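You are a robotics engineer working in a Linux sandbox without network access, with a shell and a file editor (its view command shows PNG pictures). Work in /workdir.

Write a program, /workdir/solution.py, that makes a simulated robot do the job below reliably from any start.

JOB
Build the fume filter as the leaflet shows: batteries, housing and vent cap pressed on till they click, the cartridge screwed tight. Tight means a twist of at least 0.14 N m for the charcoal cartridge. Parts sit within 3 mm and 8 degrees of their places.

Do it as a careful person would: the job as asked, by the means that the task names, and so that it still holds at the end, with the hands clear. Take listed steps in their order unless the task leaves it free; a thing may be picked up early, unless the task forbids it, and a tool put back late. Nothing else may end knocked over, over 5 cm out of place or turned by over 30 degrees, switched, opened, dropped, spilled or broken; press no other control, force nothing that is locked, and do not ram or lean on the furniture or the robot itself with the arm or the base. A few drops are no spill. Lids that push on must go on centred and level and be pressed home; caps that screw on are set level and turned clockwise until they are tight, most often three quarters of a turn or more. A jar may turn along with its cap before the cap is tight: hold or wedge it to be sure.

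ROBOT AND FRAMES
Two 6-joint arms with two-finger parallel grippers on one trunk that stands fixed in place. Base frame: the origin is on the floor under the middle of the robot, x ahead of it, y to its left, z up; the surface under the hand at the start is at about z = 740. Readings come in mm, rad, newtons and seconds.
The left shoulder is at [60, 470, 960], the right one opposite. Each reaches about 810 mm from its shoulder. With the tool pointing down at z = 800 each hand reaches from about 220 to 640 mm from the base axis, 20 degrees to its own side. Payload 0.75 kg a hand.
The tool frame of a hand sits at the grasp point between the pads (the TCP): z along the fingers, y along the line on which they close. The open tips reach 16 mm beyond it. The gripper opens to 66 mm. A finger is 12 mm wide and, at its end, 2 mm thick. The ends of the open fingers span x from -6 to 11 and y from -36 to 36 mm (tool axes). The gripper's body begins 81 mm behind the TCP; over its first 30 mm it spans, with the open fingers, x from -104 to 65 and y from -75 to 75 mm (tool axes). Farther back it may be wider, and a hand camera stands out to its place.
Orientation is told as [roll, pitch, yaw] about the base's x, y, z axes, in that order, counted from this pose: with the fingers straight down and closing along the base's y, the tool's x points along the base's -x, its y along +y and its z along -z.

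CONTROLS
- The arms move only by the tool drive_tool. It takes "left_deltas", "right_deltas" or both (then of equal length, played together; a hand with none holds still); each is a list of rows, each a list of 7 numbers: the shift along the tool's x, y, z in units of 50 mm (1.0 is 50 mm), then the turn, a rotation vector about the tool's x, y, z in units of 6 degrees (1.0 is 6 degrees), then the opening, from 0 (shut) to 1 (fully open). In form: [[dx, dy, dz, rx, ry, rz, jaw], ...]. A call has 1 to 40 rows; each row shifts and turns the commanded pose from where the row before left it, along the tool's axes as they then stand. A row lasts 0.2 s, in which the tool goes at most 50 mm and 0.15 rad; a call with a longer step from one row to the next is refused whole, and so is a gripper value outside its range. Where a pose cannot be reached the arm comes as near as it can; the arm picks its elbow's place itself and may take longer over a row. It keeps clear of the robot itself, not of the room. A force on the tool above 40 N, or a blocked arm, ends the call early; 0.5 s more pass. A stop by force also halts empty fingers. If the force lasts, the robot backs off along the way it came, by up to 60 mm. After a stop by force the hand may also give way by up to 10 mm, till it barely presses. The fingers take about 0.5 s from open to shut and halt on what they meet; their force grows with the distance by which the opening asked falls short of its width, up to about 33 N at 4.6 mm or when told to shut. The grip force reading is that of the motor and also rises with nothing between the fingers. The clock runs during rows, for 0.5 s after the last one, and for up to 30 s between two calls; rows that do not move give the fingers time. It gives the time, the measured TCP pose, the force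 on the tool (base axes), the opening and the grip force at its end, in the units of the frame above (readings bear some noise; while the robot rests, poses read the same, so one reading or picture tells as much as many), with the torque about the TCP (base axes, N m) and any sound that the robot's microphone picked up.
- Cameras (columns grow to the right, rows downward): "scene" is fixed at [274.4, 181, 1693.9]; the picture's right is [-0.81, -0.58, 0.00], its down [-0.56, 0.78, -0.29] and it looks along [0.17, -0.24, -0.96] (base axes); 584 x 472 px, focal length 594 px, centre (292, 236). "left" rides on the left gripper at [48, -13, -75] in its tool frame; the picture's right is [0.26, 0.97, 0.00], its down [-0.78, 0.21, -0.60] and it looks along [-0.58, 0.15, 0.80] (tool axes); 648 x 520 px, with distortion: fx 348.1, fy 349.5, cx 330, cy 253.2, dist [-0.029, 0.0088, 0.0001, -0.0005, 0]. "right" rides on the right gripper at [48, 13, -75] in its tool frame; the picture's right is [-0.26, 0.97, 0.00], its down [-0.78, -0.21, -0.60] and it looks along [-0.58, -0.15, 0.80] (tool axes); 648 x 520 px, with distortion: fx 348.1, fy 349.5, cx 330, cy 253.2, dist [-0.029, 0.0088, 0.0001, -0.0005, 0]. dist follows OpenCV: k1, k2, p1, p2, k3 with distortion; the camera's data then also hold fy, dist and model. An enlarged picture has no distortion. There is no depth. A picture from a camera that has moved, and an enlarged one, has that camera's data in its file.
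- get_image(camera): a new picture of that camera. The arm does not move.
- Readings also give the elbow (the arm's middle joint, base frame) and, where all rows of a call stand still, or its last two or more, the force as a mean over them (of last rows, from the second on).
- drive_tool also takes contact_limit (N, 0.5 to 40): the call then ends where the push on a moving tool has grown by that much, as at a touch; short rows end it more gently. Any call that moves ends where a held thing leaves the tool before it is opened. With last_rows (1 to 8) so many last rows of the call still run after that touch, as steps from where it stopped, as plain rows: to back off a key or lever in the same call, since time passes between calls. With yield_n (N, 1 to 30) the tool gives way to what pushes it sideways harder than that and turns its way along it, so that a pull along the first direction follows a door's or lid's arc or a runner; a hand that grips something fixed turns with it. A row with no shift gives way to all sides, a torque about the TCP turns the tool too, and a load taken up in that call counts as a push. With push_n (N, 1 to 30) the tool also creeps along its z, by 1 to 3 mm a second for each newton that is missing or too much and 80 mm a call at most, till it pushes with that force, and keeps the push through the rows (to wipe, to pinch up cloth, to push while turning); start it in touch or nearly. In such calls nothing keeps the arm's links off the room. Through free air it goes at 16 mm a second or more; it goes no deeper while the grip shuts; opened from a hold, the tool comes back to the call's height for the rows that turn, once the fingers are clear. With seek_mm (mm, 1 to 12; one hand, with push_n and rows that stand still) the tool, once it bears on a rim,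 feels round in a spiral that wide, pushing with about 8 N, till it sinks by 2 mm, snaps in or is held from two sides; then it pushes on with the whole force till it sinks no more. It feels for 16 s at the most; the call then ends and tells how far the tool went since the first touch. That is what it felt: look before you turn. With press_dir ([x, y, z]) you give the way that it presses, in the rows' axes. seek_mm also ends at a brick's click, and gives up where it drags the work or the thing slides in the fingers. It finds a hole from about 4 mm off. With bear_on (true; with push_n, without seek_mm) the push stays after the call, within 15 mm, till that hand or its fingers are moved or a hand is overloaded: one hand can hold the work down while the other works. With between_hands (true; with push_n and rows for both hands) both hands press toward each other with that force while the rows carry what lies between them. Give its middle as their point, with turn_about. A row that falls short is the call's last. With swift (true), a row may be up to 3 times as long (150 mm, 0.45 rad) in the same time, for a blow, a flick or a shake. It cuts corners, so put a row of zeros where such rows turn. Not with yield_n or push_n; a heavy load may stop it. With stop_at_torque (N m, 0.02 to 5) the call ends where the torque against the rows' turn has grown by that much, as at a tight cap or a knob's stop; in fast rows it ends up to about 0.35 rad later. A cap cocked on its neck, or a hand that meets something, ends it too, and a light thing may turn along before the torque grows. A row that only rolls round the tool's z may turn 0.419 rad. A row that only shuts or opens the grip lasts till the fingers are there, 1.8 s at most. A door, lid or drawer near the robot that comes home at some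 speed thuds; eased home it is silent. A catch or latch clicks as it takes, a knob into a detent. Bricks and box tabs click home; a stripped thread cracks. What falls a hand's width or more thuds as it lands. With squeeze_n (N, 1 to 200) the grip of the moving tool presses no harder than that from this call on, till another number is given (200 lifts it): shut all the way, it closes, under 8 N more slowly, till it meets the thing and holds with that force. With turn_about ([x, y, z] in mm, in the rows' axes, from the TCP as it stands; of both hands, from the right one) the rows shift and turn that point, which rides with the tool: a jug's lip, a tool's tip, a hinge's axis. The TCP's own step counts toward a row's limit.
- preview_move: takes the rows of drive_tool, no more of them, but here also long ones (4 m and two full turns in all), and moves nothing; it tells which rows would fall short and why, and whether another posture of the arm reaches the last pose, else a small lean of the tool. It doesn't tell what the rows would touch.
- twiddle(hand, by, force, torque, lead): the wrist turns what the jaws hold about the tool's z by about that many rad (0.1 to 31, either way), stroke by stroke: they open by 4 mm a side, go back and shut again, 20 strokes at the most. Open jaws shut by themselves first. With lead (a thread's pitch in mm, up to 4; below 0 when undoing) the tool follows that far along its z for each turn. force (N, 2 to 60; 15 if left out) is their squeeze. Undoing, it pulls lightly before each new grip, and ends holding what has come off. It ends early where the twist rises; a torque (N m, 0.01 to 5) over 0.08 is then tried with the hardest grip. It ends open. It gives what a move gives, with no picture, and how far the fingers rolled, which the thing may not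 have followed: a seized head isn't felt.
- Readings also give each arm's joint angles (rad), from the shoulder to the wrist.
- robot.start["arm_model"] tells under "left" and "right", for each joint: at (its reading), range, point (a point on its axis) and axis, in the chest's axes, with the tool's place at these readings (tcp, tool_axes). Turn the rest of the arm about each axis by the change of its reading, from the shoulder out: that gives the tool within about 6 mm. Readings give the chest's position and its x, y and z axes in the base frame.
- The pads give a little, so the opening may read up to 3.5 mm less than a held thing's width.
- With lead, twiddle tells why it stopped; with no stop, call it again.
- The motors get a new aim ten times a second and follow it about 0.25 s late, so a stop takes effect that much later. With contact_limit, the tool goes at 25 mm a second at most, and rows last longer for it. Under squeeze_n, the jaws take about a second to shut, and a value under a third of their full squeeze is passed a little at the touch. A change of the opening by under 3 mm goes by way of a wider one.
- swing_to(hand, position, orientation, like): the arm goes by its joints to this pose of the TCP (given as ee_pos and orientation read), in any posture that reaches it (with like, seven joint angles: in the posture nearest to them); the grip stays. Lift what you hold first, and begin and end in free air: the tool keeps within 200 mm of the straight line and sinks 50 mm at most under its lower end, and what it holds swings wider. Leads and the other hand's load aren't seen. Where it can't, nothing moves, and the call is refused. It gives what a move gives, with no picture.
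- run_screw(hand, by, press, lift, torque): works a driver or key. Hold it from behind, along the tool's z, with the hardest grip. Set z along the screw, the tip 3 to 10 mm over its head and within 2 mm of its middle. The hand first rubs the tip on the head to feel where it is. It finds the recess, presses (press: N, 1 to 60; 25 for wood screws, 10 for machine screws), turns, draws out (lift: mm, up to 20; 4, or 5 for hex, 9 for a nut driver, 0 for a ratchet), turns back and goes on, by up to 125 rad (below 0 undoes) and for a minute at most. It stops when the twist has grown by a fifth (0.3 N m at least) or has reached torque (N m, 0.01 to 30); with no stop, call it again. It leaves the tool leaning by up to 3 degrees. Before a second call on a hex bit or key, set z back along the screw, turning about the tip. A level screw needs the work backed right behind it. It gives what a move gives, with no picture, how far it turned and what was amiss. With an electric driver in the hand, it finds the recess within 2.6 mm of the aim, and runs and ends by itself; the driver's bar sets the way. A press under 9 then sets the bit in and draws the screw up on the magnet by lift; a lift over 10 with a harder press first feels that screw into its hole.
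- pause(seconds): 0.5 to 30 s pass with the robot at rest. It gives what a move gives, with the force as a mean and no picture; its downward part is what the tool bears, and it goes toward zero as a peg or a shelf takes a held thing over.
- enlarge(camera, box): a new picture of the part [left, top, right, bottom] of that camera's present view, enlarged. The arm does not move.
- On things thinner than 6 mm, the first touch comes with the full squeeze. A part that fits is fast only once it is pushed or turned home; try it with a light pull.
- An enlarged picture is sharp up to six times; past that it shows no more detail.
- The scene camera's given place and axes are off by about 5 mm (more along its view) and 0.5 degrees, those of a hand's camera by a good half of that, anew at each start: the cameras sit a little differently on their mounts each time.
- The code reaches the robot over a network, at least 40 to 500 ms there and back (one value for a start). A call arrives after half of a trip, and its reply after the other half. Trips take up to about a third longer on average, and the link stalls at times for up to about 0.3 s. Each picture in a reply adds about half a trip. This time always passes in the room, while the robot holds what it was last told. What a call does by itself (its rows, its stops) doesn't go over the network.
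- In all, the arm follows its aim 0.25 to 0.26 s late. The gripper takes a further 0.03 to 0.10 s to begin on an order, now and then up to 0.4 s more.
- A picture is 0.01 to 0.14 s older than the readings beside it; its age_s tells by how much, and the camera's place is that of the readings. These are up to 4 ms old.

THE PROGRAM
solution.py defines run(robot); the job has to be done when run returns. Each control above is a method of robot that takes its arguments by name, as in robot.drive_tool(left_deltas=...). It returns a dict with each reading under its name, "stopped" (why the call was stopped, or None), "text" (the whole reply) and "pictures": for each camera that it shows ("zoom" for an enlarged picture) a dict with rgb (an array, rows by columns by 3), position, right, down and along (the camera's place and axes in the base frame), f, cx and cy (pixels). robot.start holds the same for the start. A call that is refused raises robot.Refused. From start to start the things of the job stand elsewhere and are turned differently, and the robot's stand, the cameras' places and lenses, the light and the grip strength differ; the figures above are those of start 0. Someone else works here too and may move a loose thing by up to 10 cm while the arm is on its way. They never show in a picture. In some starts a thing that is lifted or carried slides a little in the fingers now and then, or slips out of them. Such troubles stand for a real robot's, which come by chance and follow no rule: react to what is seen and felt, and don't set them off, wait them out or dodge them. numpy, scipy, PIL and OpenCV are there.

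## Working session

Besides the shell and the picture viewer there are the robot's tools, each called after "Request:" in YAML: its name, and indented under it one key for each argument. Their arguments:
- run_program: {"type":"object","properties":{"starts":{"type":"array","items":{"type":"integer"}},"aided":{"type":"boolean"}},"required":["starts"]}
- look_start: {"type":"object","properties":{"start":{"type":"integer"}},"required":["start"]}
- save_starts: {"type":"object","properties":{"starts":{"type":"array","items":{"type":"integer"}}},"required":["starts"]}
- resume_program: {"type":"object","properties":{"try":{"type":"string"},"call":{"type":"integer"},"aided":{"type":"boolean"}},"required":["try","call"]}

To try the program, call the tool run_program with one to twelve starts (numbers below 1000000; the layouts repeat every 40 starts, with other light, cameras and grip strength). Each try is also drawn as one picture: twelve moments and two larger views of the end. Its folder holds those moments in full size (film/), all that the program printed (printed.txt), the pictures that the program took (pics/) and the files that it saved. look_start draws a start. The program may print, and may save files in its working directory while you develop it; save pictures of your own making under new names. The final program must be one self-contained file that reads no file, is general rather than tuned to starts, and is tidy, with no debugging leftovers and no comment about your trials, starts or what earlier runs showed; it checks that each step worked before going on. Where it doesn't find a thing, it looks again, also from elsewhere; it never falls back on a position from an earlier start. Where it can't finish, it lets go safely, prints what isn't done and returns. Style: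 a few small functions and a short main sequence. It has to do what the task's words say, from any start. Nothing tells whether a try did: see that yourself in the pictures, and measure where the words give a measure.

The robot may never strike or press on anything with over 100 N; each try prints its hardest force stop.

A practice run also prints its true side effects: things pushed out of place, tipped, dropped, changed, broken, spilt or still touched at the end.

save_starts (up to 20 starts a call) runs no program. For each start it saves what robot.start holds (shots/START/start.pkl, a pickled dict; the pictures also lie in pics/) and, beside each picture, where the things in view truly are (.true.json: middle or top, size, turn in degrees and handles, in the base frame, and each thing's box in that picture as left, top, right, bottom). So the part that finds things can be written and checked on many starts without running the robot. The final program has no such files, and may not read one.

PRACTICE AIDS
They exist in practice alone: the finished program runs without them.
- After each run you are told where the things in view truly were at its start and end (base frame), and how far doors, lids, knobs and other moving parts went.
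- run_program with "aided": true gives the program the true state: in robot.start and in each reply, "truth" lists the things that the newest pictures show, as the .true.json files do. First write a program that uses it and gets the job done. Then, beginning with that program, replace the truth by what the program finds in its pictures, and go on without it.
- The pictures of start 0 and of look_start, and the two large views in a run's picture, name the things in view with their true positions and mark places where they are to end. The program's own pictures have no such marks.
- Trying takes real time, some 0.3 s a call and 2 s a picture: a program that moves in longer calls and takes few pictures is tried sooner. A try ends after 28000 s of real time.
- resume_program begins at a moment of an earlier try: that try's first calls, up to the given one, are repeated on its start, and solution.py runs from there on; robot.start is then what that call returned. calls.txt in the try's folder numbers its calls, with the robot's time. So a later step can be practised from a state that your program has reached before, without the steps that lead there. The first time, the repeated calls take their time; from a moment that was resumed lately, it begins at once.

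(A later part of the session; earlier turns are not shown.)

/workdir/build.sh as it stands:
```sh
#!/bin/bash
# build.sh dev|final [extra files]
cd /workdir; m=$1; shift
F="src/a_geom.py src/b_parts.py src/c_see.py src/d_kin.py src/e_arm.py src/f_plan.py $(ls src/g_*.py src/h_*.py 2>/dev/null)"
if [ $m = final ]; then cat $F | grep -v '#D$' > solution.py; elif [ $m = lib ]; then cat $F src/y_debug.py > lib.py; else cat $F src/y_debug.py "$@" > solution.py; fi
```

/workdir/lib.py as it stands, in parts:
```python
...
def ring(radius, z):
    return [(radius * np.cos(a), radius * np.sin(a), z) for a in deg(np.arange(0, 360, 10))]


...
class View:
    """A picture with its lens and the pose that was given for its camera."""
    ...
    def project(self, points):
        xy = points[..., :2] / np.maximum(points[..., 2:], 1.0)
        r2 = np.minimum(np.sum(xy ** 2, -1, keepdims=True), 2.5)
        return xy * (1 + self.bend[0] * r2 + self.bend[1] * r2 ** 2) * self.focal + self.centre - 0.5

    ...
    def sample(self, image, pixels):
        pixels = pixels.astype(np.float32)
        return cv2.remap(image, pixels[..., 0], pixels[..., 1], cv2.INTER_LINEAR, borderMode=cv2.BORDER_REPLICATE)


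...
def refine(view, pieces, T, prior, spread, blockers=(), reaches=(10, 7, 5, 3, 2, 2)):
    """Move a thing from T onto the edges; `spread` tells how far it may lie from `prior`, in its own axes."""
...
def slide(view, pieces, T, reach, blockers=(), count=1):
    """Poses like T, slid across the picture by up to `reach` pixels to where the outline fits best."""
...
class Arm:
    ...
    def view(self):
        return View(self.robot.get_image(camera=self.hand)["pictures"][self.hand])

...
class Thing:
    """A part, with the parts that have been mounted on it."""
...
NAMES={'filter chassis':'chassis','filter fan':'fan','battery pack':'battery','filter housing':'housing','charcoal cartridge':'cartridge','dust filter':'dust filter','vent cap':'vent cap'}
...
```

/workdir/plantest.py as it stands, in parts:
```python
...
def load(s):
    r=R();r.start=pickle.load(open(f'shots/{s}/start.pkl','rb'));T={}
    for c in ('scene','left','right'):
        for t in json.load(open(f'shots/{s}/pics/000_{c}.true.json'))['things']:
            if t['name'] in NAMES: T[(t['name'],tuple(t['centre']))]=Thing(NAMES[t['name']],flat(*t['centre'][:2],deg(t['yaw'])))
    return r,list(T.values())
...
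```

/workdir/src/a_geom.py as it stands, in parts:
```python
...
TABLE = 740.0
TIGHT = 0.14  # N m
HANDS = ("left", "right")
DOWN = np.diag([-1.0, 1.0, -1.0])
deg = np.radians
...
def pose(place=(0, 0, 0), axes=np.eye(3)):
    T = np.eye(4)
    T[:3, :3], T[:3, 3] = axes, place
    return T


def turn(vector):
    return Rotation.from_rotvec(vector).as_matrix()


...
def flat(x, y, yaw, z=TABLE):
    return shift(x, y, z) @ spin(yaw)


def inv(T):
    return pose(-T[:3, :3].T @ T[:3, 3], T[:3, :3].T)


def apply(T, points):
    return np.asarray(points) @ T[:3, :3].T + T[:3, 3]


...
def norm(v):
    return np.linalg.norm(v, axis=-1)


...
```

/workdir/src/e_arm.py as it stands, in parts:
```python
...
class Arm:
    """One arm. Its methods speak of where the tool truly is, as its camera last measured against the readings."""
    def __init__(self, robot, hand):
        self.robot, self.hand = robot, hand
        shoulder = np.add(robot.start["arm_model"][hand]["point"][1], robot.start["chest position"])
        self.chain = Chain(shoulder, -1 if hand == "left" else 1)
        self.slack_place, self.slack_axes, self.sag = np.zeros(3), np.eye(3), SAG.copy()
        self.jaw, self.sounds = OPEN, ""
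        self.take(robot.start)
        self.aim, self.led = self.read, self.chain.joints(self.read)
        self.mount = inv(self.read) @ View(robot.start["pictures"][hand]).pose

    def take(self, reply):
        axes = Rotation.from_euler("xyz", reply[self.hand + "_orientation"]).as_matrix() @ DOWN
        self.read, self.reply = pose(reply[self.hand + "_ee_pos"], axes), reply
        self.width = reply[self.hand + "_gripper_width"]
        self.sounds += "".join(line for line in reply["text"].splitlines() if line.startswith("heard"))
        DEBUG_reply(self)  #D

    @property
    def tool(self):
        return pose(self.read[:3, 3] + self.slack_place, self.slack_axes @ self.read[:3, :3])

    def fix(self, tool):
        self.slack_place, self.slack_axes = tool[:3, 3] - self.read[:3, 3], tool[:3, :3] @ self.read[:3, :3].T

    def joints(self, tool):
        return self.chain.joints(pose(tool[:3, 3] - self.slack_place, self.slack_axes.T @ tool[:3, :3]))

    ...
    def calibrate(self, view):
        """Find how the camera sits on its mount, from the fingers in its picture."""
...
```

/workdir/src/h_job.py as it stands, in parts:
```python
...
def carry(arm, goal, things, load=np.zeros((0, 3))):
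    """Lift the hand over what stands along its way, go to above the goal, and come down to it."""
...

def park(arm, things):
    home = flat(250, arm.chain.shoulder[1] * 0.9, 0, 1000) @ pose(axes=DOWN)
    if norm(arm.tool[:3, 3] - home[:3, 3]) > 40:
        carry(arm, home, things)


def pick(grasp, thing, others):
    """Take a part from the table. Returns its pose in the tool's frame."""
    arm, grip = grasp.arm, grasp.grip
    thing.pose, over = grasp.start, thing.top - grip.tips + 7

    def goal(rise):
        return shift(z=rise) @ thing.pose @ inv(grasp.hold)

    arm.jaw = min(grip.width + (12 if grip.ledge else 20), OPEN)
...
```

View /workdir/tmp/a.png

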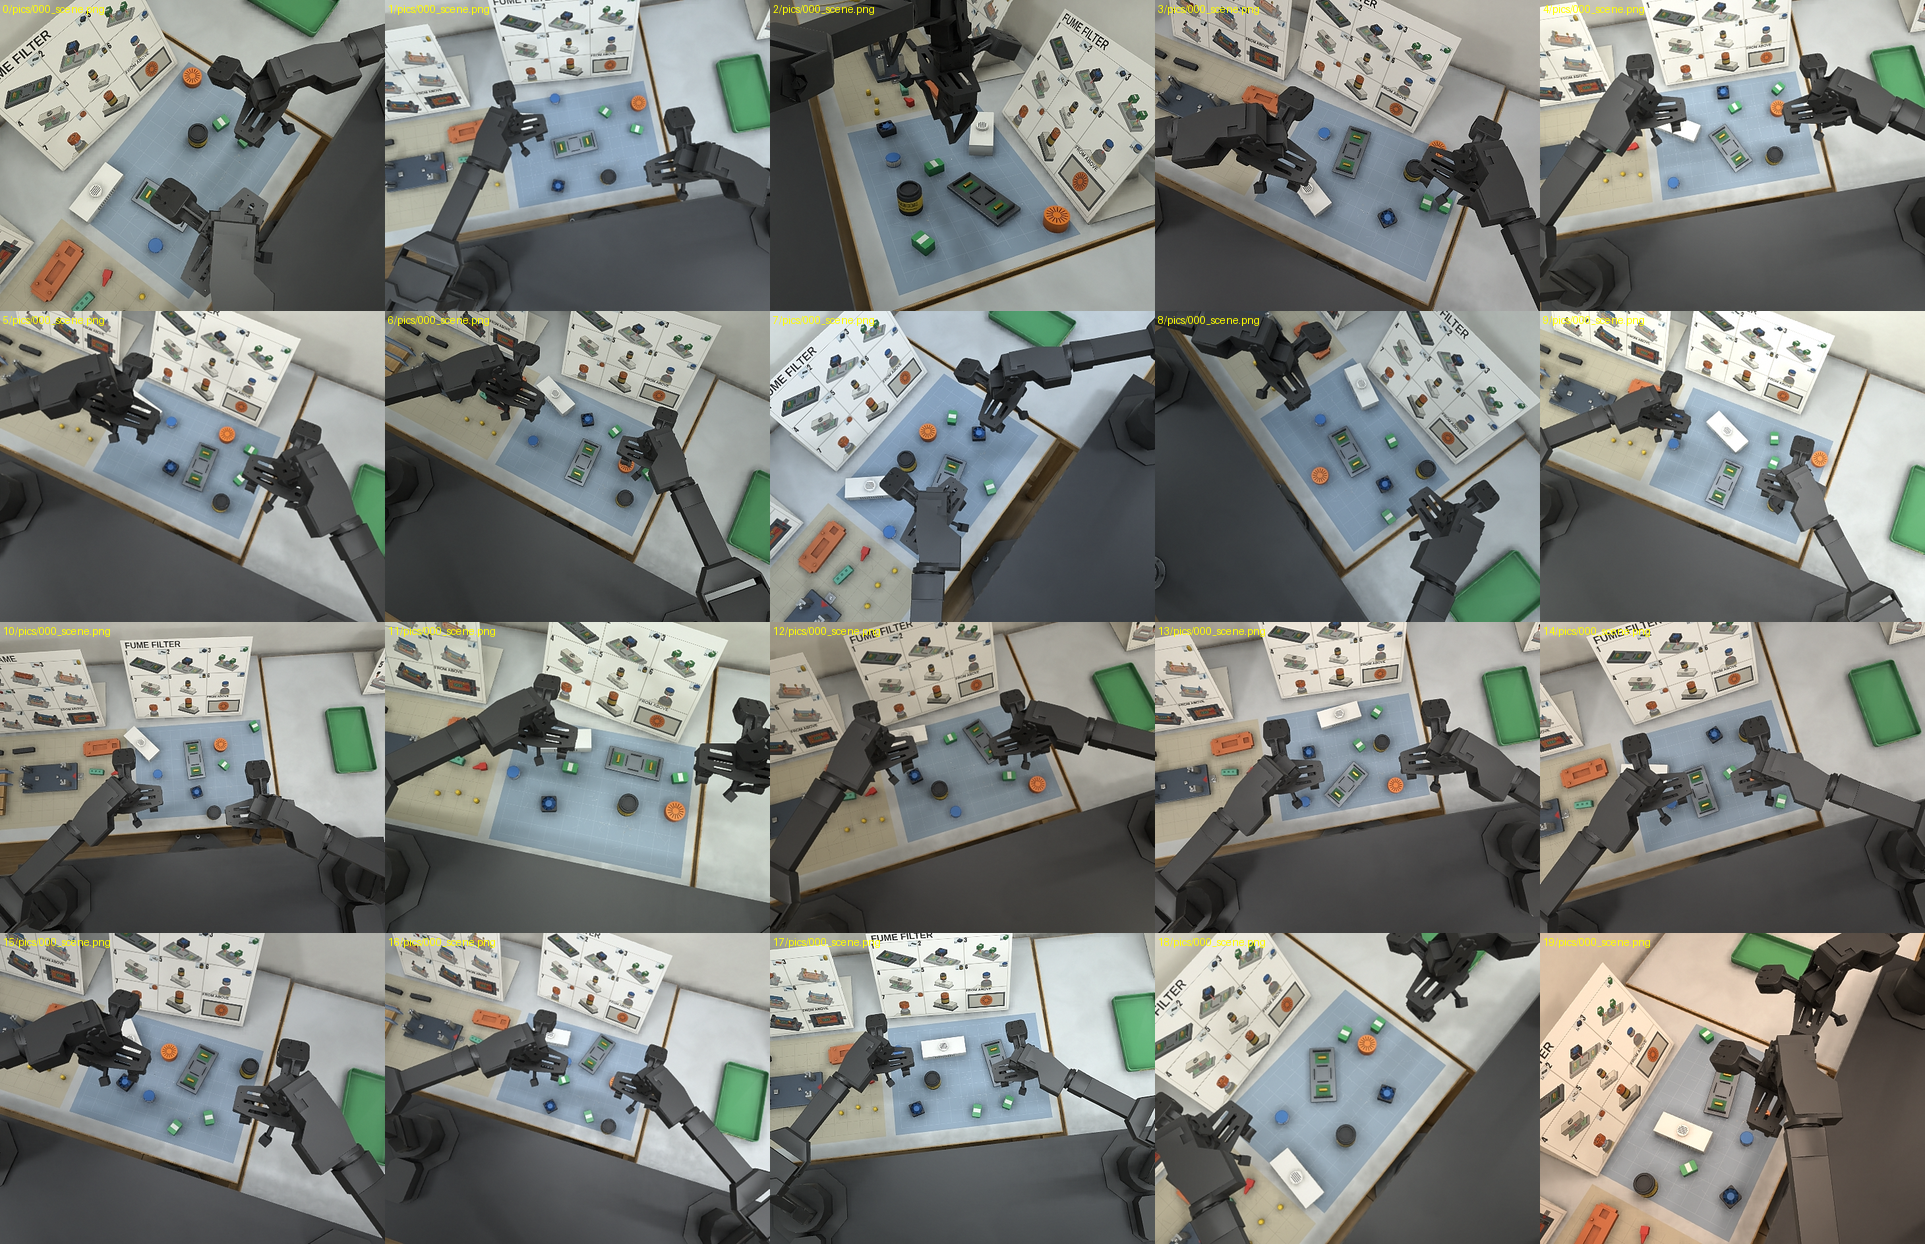

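```bash
cd /workdir && python3 - <<'EOF'
p='src/h_job.py'; s=open(p).read()
i=s.index('def park'); j=s.index('def pick')
s=s[:i]+'''def park(arm, things):
    if norm(arm.tool[:3, 3] - arm.home[:3, 3]) > 40:
        carry(arm, arm.home, things)


'''+s[j:]
open(p,'w').write(s)
p='src/e_arm.py'; s=open(p).read()
s=s.replace('''        self.mount = inv(self.read) @ View(robot.start["pictures"][hand]).pose
''','''        self.mount = inv(self.read) @ View(robot.start["pictures"][hand]).pose
        self.home = self.out_of_sight(robot.start["pictures"]["scene"]["position"])

    def out_of_sight(self, eye):
        """A resting pose in which the arm hides nothing of the bench from a camera."""
        rays = np.array([np.linspace((x, y, TABLE), eye, 30) for x in np.linspace(*BENCH[0], 5) for y in np.linspace(*BENCH[1], 8)])

        def room(T):
            frames = self.chain.frames(self.chain.joints(T))[0]
            limb = np.vstack([np.linspace(frames[2][0], frames[4][0], 6), np.linspace(frames[4][0], T[:3, 3], 4)])
            return min(norm(rays[:, :, None] - limb).min(), 110)

        return max((flat(*self.chain.shoulder[:2], -self.chain.sense * deg(a), 950) @ pose((210, 0, 0), DOWN)
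                    for a in (0, 30, 60, 90)), key=room)
''')
open(p,'w').write(s)
p='src/a_geom.py'; s=open(p).read()
s=s.replace("TIGHT = 0.14  # N m\n","BENCH = np.array([(240, 680), (-310, 340)])  # the span in x and y where the parts are looked for\nTIGHT = 0.14  # N m\n")
open(p,'w').write(s)
EOF
cat > exp9.py <<'EOF'
def run(robot):
    arms=[Arm(robot,h) for h in HANDS];out={}
    for a in arms:
        a.calibrate(View(robot.start['pictures'][a.hand]));park(a,[]);print(a.home[:3,3])
    r=robot.get_image(camera='scene');out['scene']=r['pictures']['scene'];out['truth']=r['truth'];v=View(out['scene'])
    u=v.project(apply(inv(v.pose),[(x,y,z) for x in BENCH[0] for y in BENCH[1] for z in(740,800)])).clip(0,v.size-1)
    out['zoom']=robot.enlarge(camera='scene',box=[int(x) for x in(*u.min(0),*u.max(0))])['pictures']['zoom'];print(out['zoom']['rgb'].shape,out['zoom']['f']/v.focal[0])
    for a in arms:
        carry(a,pose((330,-100*a.chain.sense,960),turn((0,deg(25),0))@DOWN),[])
        r=robot.get_image(camera=a.hand);out[a.hand]=r['pictures'][a.hand];out[a.hand+'_pose']=a.tool@a.mount;out[a.hand+'_mount']=a.mount
        park(a,[])
    pickle.dump(out,open('out.pkl','wb'))
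EOF
./build.sh dev exp9.py
```

```text
(no output)
```

Request:
run_program:
  starts: [40,41,42,43,44,45,46,47,48,49]
  aided: true

```text
start 40: the program ran to its end; ended at 29 s after 10 calls; force stops 0; side effects: none; picture: runs/027_start40/film.png
truly, at the start (base frame, mm): filter chassis middle [424.0, 88.0, 750.0], turned -176.0 degrees; filter fan middle [285.0, 28.0, 750.0], turned 108.0 degrees; dust filter middle [381.0, 178.0, 750.0], turned -50.0 degrees; battery pack middle [353.0, -168.0, 751.0], turned 166.0 degrees; battery pack middle [431.0, -168.0, 751.0], turned 161.0 degrees; filter housing middle [572.0, 159.0, 760.0], turned 91.0 degrees; charcoal cartridge middle [457.0, -100.0, 768.0], turned -93.0 degrees; vent cap middle [567.0, -230.0, 752.0], turned 59.0 degrees; locating cone middle [338.0, 287.0, 748.0], turned 90.0 degrees; locating cone middle [350.0, 341.0, 748.0], turned 90.0 degrees; pouring gate middle [430.0, 303.0, 749.0], turned -70.0 degrees; locating cone middle [338.0, 395.0, 748.0], turned 90.0 degrees; printed tram middle [438.0, 375.0, 751.0], turned -98.0 degrees
truly, at the end (base frame, mm): filter chassis middle [424.0, 88.0, 750.0], turned -176.0 degrees; filter fan middle [285.0, 28.0, 750.0], turned 108.0 degrees; dust filter middle [381.0, 178.0, 750.0], turned -50.0 degrees; battery pack middle [353.0, -168.0, 751.0], turned 166.0 degrees; battery pack middle [431.0, -168.0, 751.0], turned 161.0 degrees; filter housing middle [572.0, 159.0, 760.0], turned 91.0 degrees; charcoal cartridge middle [457.0, -100.0, 768.0], turned -93.0 degrees; vent cap middle [567.0, -230.0, 752.0], turned 59.0 degrees; locating cone middle [338.0, 395.0, 748.0], turned 90.0 degrees; locating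 cone middle [350.0, 341.0, 748.0], turned 90.0 degrees; printed tram middle [438.0, 375.0, 751.0], turned -98.0 degrees; locating cone middle [338.0, 287.0, 748.0], turned 90.0 degrees; pouring gate middle [430.0, 303.0, 749.0], turned -70.0 degrees; scrap tray middle [496.0, -605.0, 753.0], turned 0.0 degrees; parting bed middle [533.0, 355.0, 751.0], turned -87.0 degrees; short mould wall middle [365.0, 755.0, 773.0], turned -90.0 degrees
[270. 470. 950.]
[ 270. -470.  950.]
(472, 584, 3) 1.0849848241385467

start 41: the program ran to its end; ended at 28 s after 10 calls; force stops 0; side effects: none; picture: runs/027_start41/film.png
truly, at the start (base frame, mm): filter chassis middle [426.0, 110.0, 750.0], turned -87.0 degrees; filter fan middle [297.0, 188.0, 750.0], turned -111.0 degrees; dust filter middle [594.0, 148.0, 750.0], turned -43.0 degrees; battery pack middle [439.0, -107.0, 751.0], turned -26.0 degrees; battery pack middle [518.0, -13.0, 751.0], turned -46.0 degrees; filter housing middle [536.0, 293.0, 760.0], turned -103.0 degrees; charcoal cartridge middle [296.0, 21.0, 768.0], turned -72.0 degrees; vent cap middle [526.0, -131.0, 752.0], turned 158.0 degrees; pouring gate middle [430.0, 403.0, 749.0], turned -70.0 degrees; locating cone middle [338.0, 387.0, 748.0], turned 90.0 degrees; locating cone middle [350.0, 441.0, 748.0], turned 90.0 degrees; printed tram middle [438.0, 475.0, 751.0], turned -98.0 degrees; parting bed middle [533.0, 455.0, 751.0], turned -87.0 degrees; locating cone middle [338.0, 495.0, 748.0], turned 90.0 degrees; filter leaflet middle [751.0, 72.0, 873.0], turned -95.0 degrees
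truly, at the end (base frame, mm): filter chassis middle [426.0, 110.0, 750.0], turned -87.0 degrees; filter fan middle [297.0, 188.0, 750.0], turned -111.0 degrees; dust filter middle [594.0, 148.0, 750.0], turned -43.0 degrees; battery pack middle [439.0, -107.0, 751.0], turned -26.0 degrees; battery pack middle [518.0, -13.0, 751.0], turned -46.0 degrees; filter housing middle [536.0, 293.0, 760.0], turned -103.0 degrees; charcoal cartridge middle [296.0, 21.0, 768.0], turned -72.0 degrees; vent cap middle [526.0, -131.0, 752.0], turned 158.0 degrees; locating cone middle [338.0, 495.0, 748.0], turned 90.0 degrees; locating cone middle [350.0, 441.0, 748.0], turned 90.0 degrees; locating cone middle [338.0, 387.0, 748.0], turned 90.0 degrees; printed tram middle [438.0, 475.0, 751.0], turned -98.0 degrees; pouring gate middle [430.0, 403.0, 749.0], turned -70.0 degrees; scrap tray middle [496.0, -505.0, 753.0], turned 0.0 degrees; parting bed middle [533.0, 455.0, 751.0], turned -87.0 degrees; thumb nut middle [436.0, -715.0, 794.0], turned -90.0 degrees
[270.  470.1 950. ]
[ 270.  -469.9  950. ]
(472, 584, 3) 1.7485148514851485

start 42: the program ran to its end; ended at 30 s after 10 calls; force stops 0; side effects: none; picture: runs/027_start42/film.png
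truly, at the start (base frame, mm): filter chassis middle [470.0, -115.0, 750.0], turned 111.0 degrees; filter fan middle [342.0, 196.0, 750.0], turned -172.0 degrees; dust filter middle [327.0, 71.0, 750.0], turned 11.0 degrees; battery pack middle [318.0, -186.0, 751.0], turned -155.0 degrees; battery pack middle [406.0, 10.0, 751.0], turned 100.0 degrees; filter housing middle [555.0, 84.0, 760.0], turned -116.0 degrees; charcoal cartridge middle [325.0, -80.0, 768.0], turned -126.0 degrees; vent cap middle [577.0, -229.0, 752.0], turned 79.0 degrees; locating cone middle [338.0, 287.0, 748.0], turned 90.0 degrees; pouring gate middle [430.0, 303.0, 749.0], turned -70.0 degrees; locating cone middle [350.0, 341.0, 748.0], turned 90.0 degrees; printed tram middle [438.0, 375.0, 751.0], turned -98.0 degrees; locating cone middle [338.0, 395.0, 748.0], turned 90.0 degrees; filter leaflet middle [736.0, -49.0, 873.0], turned -92.0 degrees; parting bed middle [533.0, 355.0, 751.0], turned -87.0 degrees
truly, at the end (base frame, mm): filter chassis middle [470.0, -115.0, 750.0], turned 111.0 degrees; filter fan middle [342.0, 196.0, 750.0], turned -172.0 degrees; dust filter middle [327.0, 71.0, 750.0], turned 11.0 degrees; battery pack middle [318.0, -186.0, 751.0], turned -155.0 degrees; battery pack middle [406.0, 10.0, 751.0], turned 100.0 degrees; filter housing middle [555.0, 84.0, 760.0], turned -116.0 degrees; charcoal cartridge middle [325.0, -80.0, 768.0], turned -126.0 degrees; vent cap middle [577.0, -229.0, 752.0], turned 79.0 degrees; locating cone middle [338.0, 395.0, 748.0], turned 90.0 degrees; locating cone middle [350.0, 341.0, 748.0], turned 90.0 degrees; printed tram middle [438.0, 375.0, 751.0], turned -98.0 degrees; locating cone middle [338.0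, 287.0, 748.0], turned 90.0 degrees; pouring gate middle [430.0, 303.0, 749.0], turned -70.0 degrees; scrap tray middle [496.0, -605.0, 753.0], turned 0.0 degrees; parting bed middle [533.0, 355.0, 751.0], turned -87.0 degrees
[269.9 470.2 950. ]
[ 269.9 -469.8  950. ]
(472, 584, 3) 1.449162223914699

start 43: the program ran to its end; ended at 31 s after 10 calls; force stops 0; side effects: none; picture: runs/027_start43/film.png
truly, at the start (base frame, mm): filter chassis middle [490.0, 45.0, 750.0], turned -174.0 degrees; filter fan middle [354.0, -121.0, 750.0], turned 140.0 degrees; dust filter middle [506.0, 141.0, 750.0], turned 1.0 degrees; battery pack middle [451.0, -248.0, 751.0], turned 90.0 degrees; battery pack middle [436.0, -200.0, 751.0], turned 92.0 degrees; filter housing middle [333.0, 103.0, 760.0], turned -117.0 degrees; charcoal cartridge middle [502.0, -136.0, 768.0], turned 156.0 degrees; vent cap middle [592.0, -173.0, 752.0], turned -68.0 degrees; locating cone middle [338.0, 287.0, 748.0], turned 90.0 degrees; pouring gate middle [430.0, 303.0, 749.0], turned -70.0 degrees; locating cone middle [350.0, 341.0, 748.0], turned 90.0 degrees; printed tram middle [438.0, 375.0, 751.0], turned -98.0 degrees; locating cone middle [338.0, 395.0, 748.0], turned 90.0 degrees; parting bed middle [533.0, 355.0, 751.0], turned -87.0 degrees; filter leaflet middle [742.0, 101.0, 873.0], turned -98.0 degrees
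truly, at the end (base frame, mm): filter chassis middle [490.0, 45.0, 750.0], turned -174.0 degrees; filter fan middle [354.0, -121.0, 750.0], turned 140.0 degrees; dust filter middle [506.0, 141.0, 750.0], turned 1.0 degrees; battery pack middle [451.0, -248.0, 751.0], turned 90.0 degrees; battery pack middle [436.0, -200.0, 751.0], turned 92.0 degrees; filter housing middle [333.0, 103.0, 760.0], turned -117.0 degrees; charcoal cartridge middle [502.0, -136.0, 768.0], turned 156.0 degrees; vent cap middle [592.0, -173.0, 752.0], turned -68.0 degrees; locating cone middle [338.0, 395.0, 748.0], turned 90.0 degrees; locating cone middle [350.0, 341.0, 748.0], turned 90.0 degrees; printed tram middle [438.0, 375.0, 751.0], turned -98.0 degrees; locating cone middle [338.0, 287.0, 748.0], turned 90.0 degrees; pouring gate middle [430.0, 303.0, 749.0], turned -70.0 degrees; scrap tray middle [496.0, -605.0, 753.0], turned 0.0 degrees; parting bed middle [533.0, 355.0, 751.0], turned -87.0 degrees; thumb nut middle [436.0, -815.0, 794.0], turned -90.0 degrees
[270.  469.9 950. ]
[ 270.  -470.1  950. ]
(472, 584, 3) 1.2321098087600246

start 44: the program ran to its end; ended at 30 s after 10 calls; force stops 0; side effects: none; picture: runs/027_start44/film.png
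truly, at the start (base frame, mm): filter chassis middle [377.0, 46.0, 750.0], turned -154.0 degrees; filter fan middle [567.0, 38.0, 750.0], turned 86.0 degrees; dust filter middle [294.0, 237.0, 750.0], turned 32.0 degrees; battery pack middle [508.0, 8.0, 751.0], turned 20.0 degrees; battery pack middle [549.0, -145.0, 751.0], turned 35.0 degrees; filter housing middle [472.0, 201.0, 760.0], turned -121.0 degrees; charcoal cartridge middle [323.0, -84.0, 768.0], turned 163.0 degrees; vent cap middle [479.0, -130.0, 752.0], turned 14.0 degrees; locating cone middle [338.0, 337.0, 748.0], turned 90.0 degrees; locating cone middle [350.0, 391.0, 748.0], turned 90.0 degrees
truly, at the end (base frame, mm): filter chassis middle [377.0, 46.0, 750.0], turned -154.0 degrees; filter fan middle [567.0, 38.0, 750.0], turned 86.0 degrees; dust filter middle [294.0, 237.0, 750.0], turned 32.0 degrees; battery pack middle [508.0, 8.0, 751.0], turned 20.0 degrees; battery pack middle [549.0, -145.0, 751.0], turned 35.0 degrees; filter housing middle [472.0, 201.0, 760.0], turned -121.0 degrees; charcoal cartridge middle [323.0, -84.0, 768.0], turned 163.0 degrees; vent cap middle [479.0, -130.0, 752.0], turned 14.0 degrees; locating cone middle [338.0, 445.0, 748.0], turned 90.0 degrees; locating cone middle [350.0, 391.0, 748.0], turned 90.0 degrees; locating cone middle [338.0, 337.0, 748.0], turned 90.0 degrees; printed tram middle [438.0, 425.0, 751.0], turned -98.0 degrees; pouring gate middle [430.0, 353.0, 749.0], turned -70.0 degrees; scrap tray middle [496.0, -555.0, 753.0], turned 0.0 degrees; parting bed middle [533.0, 405.0, 751.0], turned -87.0 degrees; short mould wall middle [365.0, 805.0, 773.0], turned -90.0 degrees
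[270.  469.9 950. ]
[ 270.  -470.1  950. ]
(472, 584, 3) 1.452344231955583

start 45: the program ran to its end; ended at 31 s after 10 calls; force stops 0; side effects: none; picture: runs/027_start45/film.png
truly, at the start (base frame, mm): filter chassis middle [405.0, 26.0, 750.0], turned -177.0 degrees; filter fan middle [360.0, 108.0, 750.0], turned -7.0 degrees; dust filter middle [501.0, 174.0, 750.0], turned -68.0 degrees; battery pack middle [518.0, -98.0, 751.0], turned -9.0 degrees; battery pack middle [418.0, -103.0, 751.0], turned 68.0 degrees; filter housing middle [506.0, 289.0, 760.0], turned 76.0 degrees; charcoal cartridge middle [320.0, -78.0, 768.0], turned -65.0 degrees; vent cap middle [535.0, -8.0, 752.0], turned -1.0 degrees; locating cone middle [338.0, 387.0, 748.0], turned 90.0 degrees; pouring gate middle [430.0, 403.0, 749.0], turned -70.0 degrees; locating cone middle [350.0, 441.0, 748.0], turned 90.0 degrees; printed tram middle [438.0, 475.0, 751.0], turned -98.0 degrees; locating cone middle [338.0, 495.0, 748.0], turned 90.0 degrees; filter leaflet middle [710.0, 118.0, 873.0], turned -92.0 degrees; parting bed middle [533.0, 455.0, 751.0], turned -87.0 degrees
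truly, at the end (base frame, mm): filter chassis middle [405.0, 26.0, 750.0], turned -177.0 degrees; filter fan middle [360.0, 108.0, 750.0], turned -7.0 degrees; dust filter middle [501.0, 174.0, 750.0], turned -68.0 degrees; battery pack middle [518.0, -98.0, 751.0], turned -9.0 degrees; battery pack middle [418.0, -103.0, 751.0], turned 68.0 degrees; filter housing middle [506.0, 289.0, 760.0], turned 76.0 degrees; charcoal cartridge middle [320.0, -78.0, 768.0], turned -65.0 degrees; vent cap middle [535.0, -8.0, 752.0], turned -1.0 degrees; locating cone middle [350.0, 441.0, 748.0], turned 90.0 degrees; locating cone middle [338.0, 387.0, 748.0], turned 90.0 degrees; printed tram middle [438.0, 475.0, 751.0], turned -98.0 degrees; pouring gate middle [430.0, 403.0, 749.0], turned -70.0 degrees; scrap tray middle [496.0, -505.0, 753.0], turned 0.0 degrees; parting bed middle [533.0, 455.0, 751.0], turned -87.0 degrees; thumb nut middle [436.0, -715.0, 794.0], turned -90.0 degrees; vat wall middle [436.0, -805.0, 780.0], turned -90.0 degrees
[269.9 469.9 950. ]
[ 269.9 -470.1  950. ]
(472, 584, 3) 1.137423515792955

start 46: the program ran to its end; ended at 31 s after 10 calls; force stops 0; side effects: none; picture: runs/027_start46/film.png
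truly, at the start (base frame, mm): filter chassis middle [389.0, 25.0, 750.0], turned 3.0 degrees; filter fan middle [525.0, 80.0, 750.0], turned 37.0 degrees; dust filter middle [374.0, 204.0, 750.0], turned -128.0 degrees; battery pack middle [450.0, -179.0, 751.0], turned 152.0 degrees; battery pack middle [531.0, -21.0, 751.0], turned 67.0 degrees; filter housing middle [549.0, 215.0, 760.0], turned -111.0 degrees; charcoal cartridge middle [339.0, -145.0, 768.0], turned 31.0 degrees; vent cap middle [443.0, -103.0, 752.0], turned -98.0 degrees; locating cone middle [338.0, 337.0, 748.0], turned 90.0 degrees; pouring gate middle [430.0, 353.0, 749.0], turned -70.0 degrees; locating cone middle [350.0, 391.0, 748.0], turned 90.0 degrees; printed tram middle [438.0, 425.0, 751.0], turned -98.0 degrees; locating cone middle [338.0, 445.0, 748.0], turned 90.0 degrees; parting bed middle [533.0, 405.0, 751.0], turned -87.0 degrees; filter leaflet middle [757.0, 45.0, 873.0], turned -83.0 degrees
truly, at the end (base frame, mm): filter chassis middle [389.0, 25.0, 750.0], turned 3.0 degrees; filter fan middle [525.0, 80.0, 750.0], turned 37.0 degrees; dust filter middle [374.0, 204.0, 750.0], turned -128.0 degrees; battery pack middle [450.0, -179.0, 751.0], turned 152.0 degrees; battery pack middle [531.0, -21.0, 751.0], turned 67.0 degrees; filter housing middle [549.0, 215.0, 760.0], turned -111.0 degrees; charcoal cartridge middle [339.0, -145.0, 768.0], turned 31.0 degrees; vent cap middle [443.0, -103.0, 752.0], turned -98.0 degrees; locating cone middle [338.0, 445.0, 748.0], turned 90.0 degrees; locating cone middle [350.0, 391.0, 748.0], turned 90.0 degrees; locating cone middle [338.0, 337.0, 748.0], turned 90.0 degrees; printed tram middle [438.0, 425.0, 751.0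], turned -98.0 degrees; pouring gate middle [430.0, 353.0, 749.0], turned -70.0 degrees; scrap tray middle [496.0, -555.0, 753.0], turned 0.0 degrees; parting bed middle [533.0, 405.0, 751.0], turned -87.0 degrees; long mould wall middle [411.0, 805.0, 773.0], turned -90.0 degrees
[270.  470.1 950. ]
[ 270.  -469.9  950. ]
(472, 584, 3) 1.4843291995490415

start 47: the program ran to its end; ended at 30 s after 10 calls; force stops 0; side effects: none; picture: runs/027_start47/film.png
truly, at the start (base frame, mm): filter chassis middle [430.0, -38.0, 750.0], turned 106.0 degrees; filter fan middle [443.0, -212.0, 750.0], turned 40.0 degrees; dust filter middle [463.0, 168.0, 750.0], turned -141.0 degrees; battery pack middle [537.0, -207.0, 751.0], turned 29.0 degrees; battery pack middle [319.0, -96.0, 751.0], turned -125.0 degrees; filter housing middle [583.0, 105.0, 760.0], turned 41.0 degrees; charcoal cartridge middle [551.0, -13.0, 768.0], turned 31.0 degrees; vent cap middle [564.0, -123.0, 752.0], turned 21.0 degrees; locating cone middle [388.0, 237.0, 748.0], turned 90.0 degrees; locating cone middle [400.0, 291.0, 748.0], turned 90.0 degrees; pouring gate middle [480.0, 253.0, 749.0], turned -70.0 degrees; locating cone middle [388.0, 345.0, 748.0], turned 90.0 degrees; printed tram middle [488.0, 325.0, 751.0], turned -98.0 degrees; parting bed middle [583.0, 305.0, 751.0], turned -87.0 degrees
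truly, at the end (base frame, mm): filter chassis middle [430.0, -38.0, 750.0], turned 106.0 degrees; filter fan middle [443.0, -212.0, 750.0], turned 40.0 degrees; dust filter middle [463.0, 168.0, 750.0], turned -141.0 degrees; battery pack middle [537.0, -207.0, 751.0], turned 29.0 degrees; battery pack middle [319.0, -96.0, 751.0], turned -125.0 degrees; filter housing middle [583.0, 105.0, 760.0], turned 41.0 degrees; charcoal cartridge middle [551.0, -13.0, 768.0], turned 31.0 degrees; vent cap middle [564.0, -123.0, 752.0], turned 21.0 degrees; locating cone middle [388.0, 345.0, 748.0], turned 90.0 degrees; locating cone middle [400.0, 291.0, 748.0], turned 90.0 degrees; printed tram middle [488.0, 325.0, 751.0], turned -98.0 degrees; locating cone middle [388.0, 237.0, 748.0], turned 90.0 degrees; pouring gate middle [480.0, 253.0, 749.0], turned -70.0 degrees; scrap tray middle [546.0, -655.0, 753.0], turned 0.0 degrees; parting bed middle [583.0, 305.0, 751.0], turned -87.0 degrees
[270. 470. 950.]
[ 270. -470.  950.]
(472, 584, 3) 1.3332819247378163

start 48: the program ran to its end; ended at 29 s after 10 calls; force stops 0; side effects: none; picture: runs/027_start48/film.png
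truly, at the start (base frame, mm): filter chassis middle [411.0, -20.0, 750.0], turned -97.0 degrees; filter fan middle [437.0, -165.0, 750.0], turned 81.0 degrees; dust filter middle [397.0, 111.0, 750.0], turned -49.0 degrees; battery pack middle [535.0, -72.0, 751.0], turned 170.0 degrees; battery pack middle [388.0, -248.0, 751.0], turned -179.0 degrees; filter housing middle [565.0, 125.0, 760.0], turned 78.0 degrees; charcoal cartridge middle [559.0, -203.0, 768.0], turned 80.0 degrees; vent cap middle [296.0, -33.0, 752.0], turned -15.0 degrees; locating cone middle [338.0, 287.0, 748.0], turned 90.0 degrees; pouring gate middle [430.0, 303.0, 749.0], turned -70.0 degrees; locating cone middle [350.0, 341.0, 748.0], turned 90.0 degrees; printed tram middle [438.0, 375.0, 751.0], turned -98.0 degrees; locating cone middle [338.0, 395.0, 748.0], turned 90.0 degrees; parting bed middle [533.0, 355.0, 751.0], turned -87.0 degrees; filter leaflet middle [733.0, -28.0, 873.0], turned -87.0 degrees
truly, at the end (base frame, mm): filter chassis middle [411.0, -20.0, 750.0], turned -97.0 degrees; filter fan middle [437.0, -165.0, 750.0], turned 81.0 degrees; dust filter middle [397.0, 111.0, 750.0], turned -49.0 degrees; battery pack middle [535.0, -72.0, 751.0], turned 170.0 degrees; battery pack middle [388.0, -248.0, 751.0], turned -179.0 degrees; filter housing middle [565.0, 125.0, 760.0], turned 78.0 degrees; charcoal cartridge middle [559.0, -203.0, 768.0], turned 80.0 degrees; vent cap middle [296.0, -33.0, 752.0], turned -15.0 degrees; locating cone middle [338.0, 395.0, 748.0], turned 90.0 degrees; locating cone middle [350.0, 341.0, 748.0], turned 90.0 degrees; printed tram middle [438.0, 375.0, 751.0], turned -98.0 degrees; locating cone middle [338.0,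 287.0, 748.0], turned 90.0 degrees; pouring gate middle [430.0, 303.0, 749.0], turned -70.0 degrees; scrap tray middle [496.0, -605.0, 753.0], turned 0.0 degrees; parting bed middle [533.0, 355.0, 751.0], turned -87.0 degrees
[270. 470. 950.]
[ 270. -470.  950.]
(472, 584, 3) 1.3710327897597756

start 49: the program ran to its end; ended at 32 s after 10 calls; force stops 0; side effects: none; picture: runs/027_start49/film.png
truly, at the start (base frame, mm): filter chassis middle [341.0, 7.0, 750.0], turned -2.0 degrees; filter fan middle [492.0, 234.0, 750.0], turned -162.0 degrees; dust filter middle [399.0, 208.0, 750.0], turned -4.0 degrees; battery pack middle [539.0, -87.0, 751.0], turned 111.0 degrees; battery pack middle [461.0, -114.0, 751.0], turned 88.0 degrees; filter housing middle [499.0, 62.0, 760.0], turned 65.0 degrees; charcoal cartridge middle [341.0, -166.0, 768.0], turned 64.0 degrees; vent cap middle [528.0, -245.0, 752.0], turned -54.0 degrees; locating cone middle [338.0, 287.0, 748.0], turned 90.0 degrees; pouring gate middle [430.0, 303.0, 749.0], turned -70.0 degrees; locating cone middle [350.0, 341.0, 748.0], turned 90.0 degrees; locating cone middle [338.0, 395.0, 748.0], turned 90.0 degrees; printed tram middle [438.0, 375.0, 751.0], turned -98.0 degrees; parting bed middle [533.0, 355.0, 751.0], turned -87.0 degrees
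truly, at the end (base frame, mm): filter chassis middle [341.0, 7.0, 750.0], turned -2.0 degrees; filter fan middle [492.0, 234.0, 750.0], turned -162.0 degrees; dust filter middle [399.0, 208.0, 750.0], turned -4.0 degrees; battery pack middle [539.0, -87.0, 751.0], turned 111.0 degrees; battery pack middle [461.0, -114.0, 751.0], turned 88.0 degrees; filter housing middle [499.0, 62.0, 760.0], turned 65.0 degrees; charcoal cartridge middle [341.0, -166.0, 768.0], turned 64.0 degrees; vent cap middle [528.0, -245.0, 752.0], turned -54.0 degrees; locating cone middle [338.0, 395.0, 748.0], turned 90.0 degrees; locating cone middle [350.0, 341.0, 748.0], turned 90.0 degrees; printed tram middle [438.0, 375.0, 751.0], turned -98.0 degrees; locating cone middle [338.0, 287.0, 748.0], turned 90.0 degrees; pouring gate middle [430.0, 303.0, 749.0], turned -70.0 degrees; scrap tray middle [496.0, -605.0, 753.0], turned 0.0 degrees; parting bed middle [533.0, 355.0, 751.0], turned -87.0 degrees; thumb nut middle [436.0, -815.0, 794.0], turned -90.0 degrees
[269.8 470.  950. ]
[ 269.8 -470.   950. ]
(472, 584, 3) 1.1597209126909298
```

```bash
cd /workdir; ./build.sh lib && cat > sv1.py <<'EOF'
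from lib import *
import glob
def chart(view,z,step=2.):
    x,y=np.meshgrid(np.arange(200,720,step),np.arange(-350,400,step),indexing='ij')
    return view.sample(view.smooth,view.project(apply(inv(view.pose),np.dstack([x,y,0*x+z]))))
ims=[]
for s in (40,42,47,49):
    o=pickle.load(open(f'runs/027_start{s}/out.pkl','rb'))
    row=[chart(View(o['zoom']),760)]
    for h in HANDS:
        v=View(o[h]);v.pose=o[h+'_pose'];row.append(chart(v,760))
    ims.append(np.hstack([r[::-1,::-1] for r in row]))
cv2.imwrite('tmp/a.png',np.vstack(ims)[...,::-1].astype('u1'))
EOF
python3 sv1.py
```

```text
(no output)
```

View /workdir/tmp/a.png

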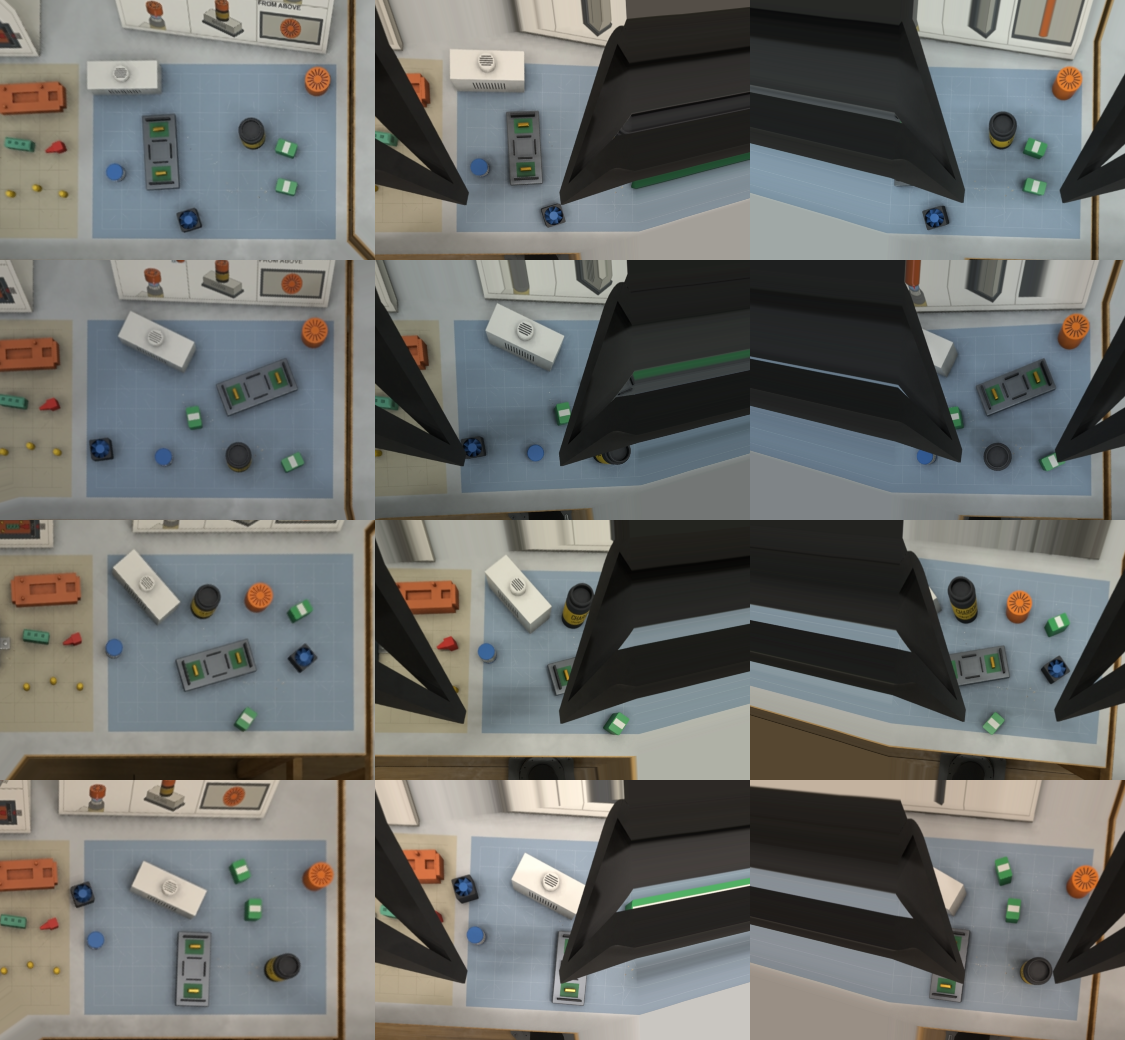

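```bash
cd /workdir && cat > sv2.py <<'EOF'
from lib import *
import glob,json
def data():
    for f in sorted(glob.glob('runs/027_start*/out.pkl')):
        o=pickle.load(open(f,'rb'));yield f[5:16],View(o['zoom']),o['truth']
def things(T): return [Thing(NAMES[t['name']],flat(*t['centre'][:2],deg(t['yaw']))) for t in T if t['name'] in NAMES]
if __name__=='__main__':
    R={}
    spots={'chassis':{'grey':[(x,y,10) for x in(-50,-20,0,20,50) for y in(-28,28)],'pcb':[(x,y,10) for x in(-55,-35,35,55) for y in(-12,0,12)]},
     'fan':{'frame':[(x,y,20) for x in(-16,16) for y in(-16,16)],'rim':ring(17,20),'blade':ring(12,20),'hub':ring(4,20)},
     'battery':{'green':[(x,y,22) for x in(-8,0,8) for y in(-14,14)],'label':[(x,0,22) for x in(-6,0,6)]},
     'housing':{'white':[(x,y,30) for x in(-60,-40,40,60) for y in(-20,20)]},'cartridge':{'top':ring(18,56),'mid':ring(8,50)},'dust filter':{'blue':ring(12,20)},'vent cap':{'rim':ring(22,25),'mid':ring(14,25)}}
    for n,v,T in data():
        x,y=np.meshgrid(np.arange(300,560,4.),np.arange(-130,170,4.));px=lambda P,F=np.eye(4):np.log(v.sample(v.smooth,v.project(apply(inv(v.pose)@F,P))[None])[0]+15)
        mat=np.median(px(np.c_[x.ravel(),y.ravel(),0*x.ravel()+740]),0);print(n,np.exp(mat)-15)
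        for t in things(T):
            g=inv(v.pose)@t.pose;F,s=refine(v,t.pieces,slide(v,t.pieces,g,14)[0][1],g,[10,10,1,.01,.01,.02],reaches=(4,3,2,2))
            for k,P in spots[t.name].items(): R.setdefault(t.name+' '+k,[]).append(np.median(px(P,v.pose@F),0)-mat)
    np.set_printoptions(precision=2)
    for k,a in R.items(): a=np.array(a);print(k,a.mean(0),'bright sd %.2f'%a.mean(1).std(),'chroma sd',(a-a.mean(1,keepdims=True)).std(0))
EOF
python3 sv2.py
```

```text
027_start40 [117.9 134.8 147. ]
027_start41 [132.2 143.3 152. ]
027_start42 [100.1 114.5 127.9]
027_start43 [130.2 140.4 150. ]
027_start44 [104.5 112.  121.6]
027_start45 [159.1 181.6 180.9]
027_start46 [129.6 150.6 166. ]
027_start47 [115.2 127.8 135. ]
027_start48 [120.1 138.9 155. ]
027_start49 [124.2 133.2 138.9]
chassis grey [-0.06 -0.12 -0.16] bright sd 0.11 chroma sd [0.01 0.   0.  ]
chassis pcb [-0.62 -0.31 -0.66] bright sd 0.03 chroma sd [0.01 0.02 0.01]
fan frame [-0.57 -0.66 -0.72] bright sd 0.04 chroma sd [0.01 0.   0.01]
fan rim [-1.17 -0.99 -0.75] bright sd 0.05 chroma sd [0.03 0.01 0.02]
fan blade [-1.17 -0.81 -0.47] bright sd 0.05 chroma sd [0.02 0.   0.02]
fan hub [-0.51 -0.23  0.07] bright sd 0.03 chroma sd [0.01 0.   0.01]
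dust filter blue [-0.52 -0.23  0.06] bright sd 0.03 chroma sd [0.02 0.01 0.02]
battery green [-0.41  0.08 -0.4 ] bright sd 0.05 chroma sd [0.04 0.04 0.01]
battery label [0.48 0.38 0.28] bright sd 0.03 chroma sd [0.01 0.01 0.02]
housing white [0.48 0.37 0.26] bright sd 0.03 chroma sd [0.01 0.01 0.02]
cartridge top [-0.72 -0.81 -0.87] bright sd 0.03 chroma sd [0.01 0.   0.01]
cartridge mid [-0.6  -0.7  -0.76] bright sd 0.05 chroma sd [0.01 0.   0.  ]
vent cap rim [ 0.44 -0.13 -0.74] bright sd 0.08 chroma sd [0.06 0.03 0.07]
vent cap mid [ 0.32 -0.26 -0.77] bright sd 0.08 chroma sd [0.1  0.02 0.11]
```

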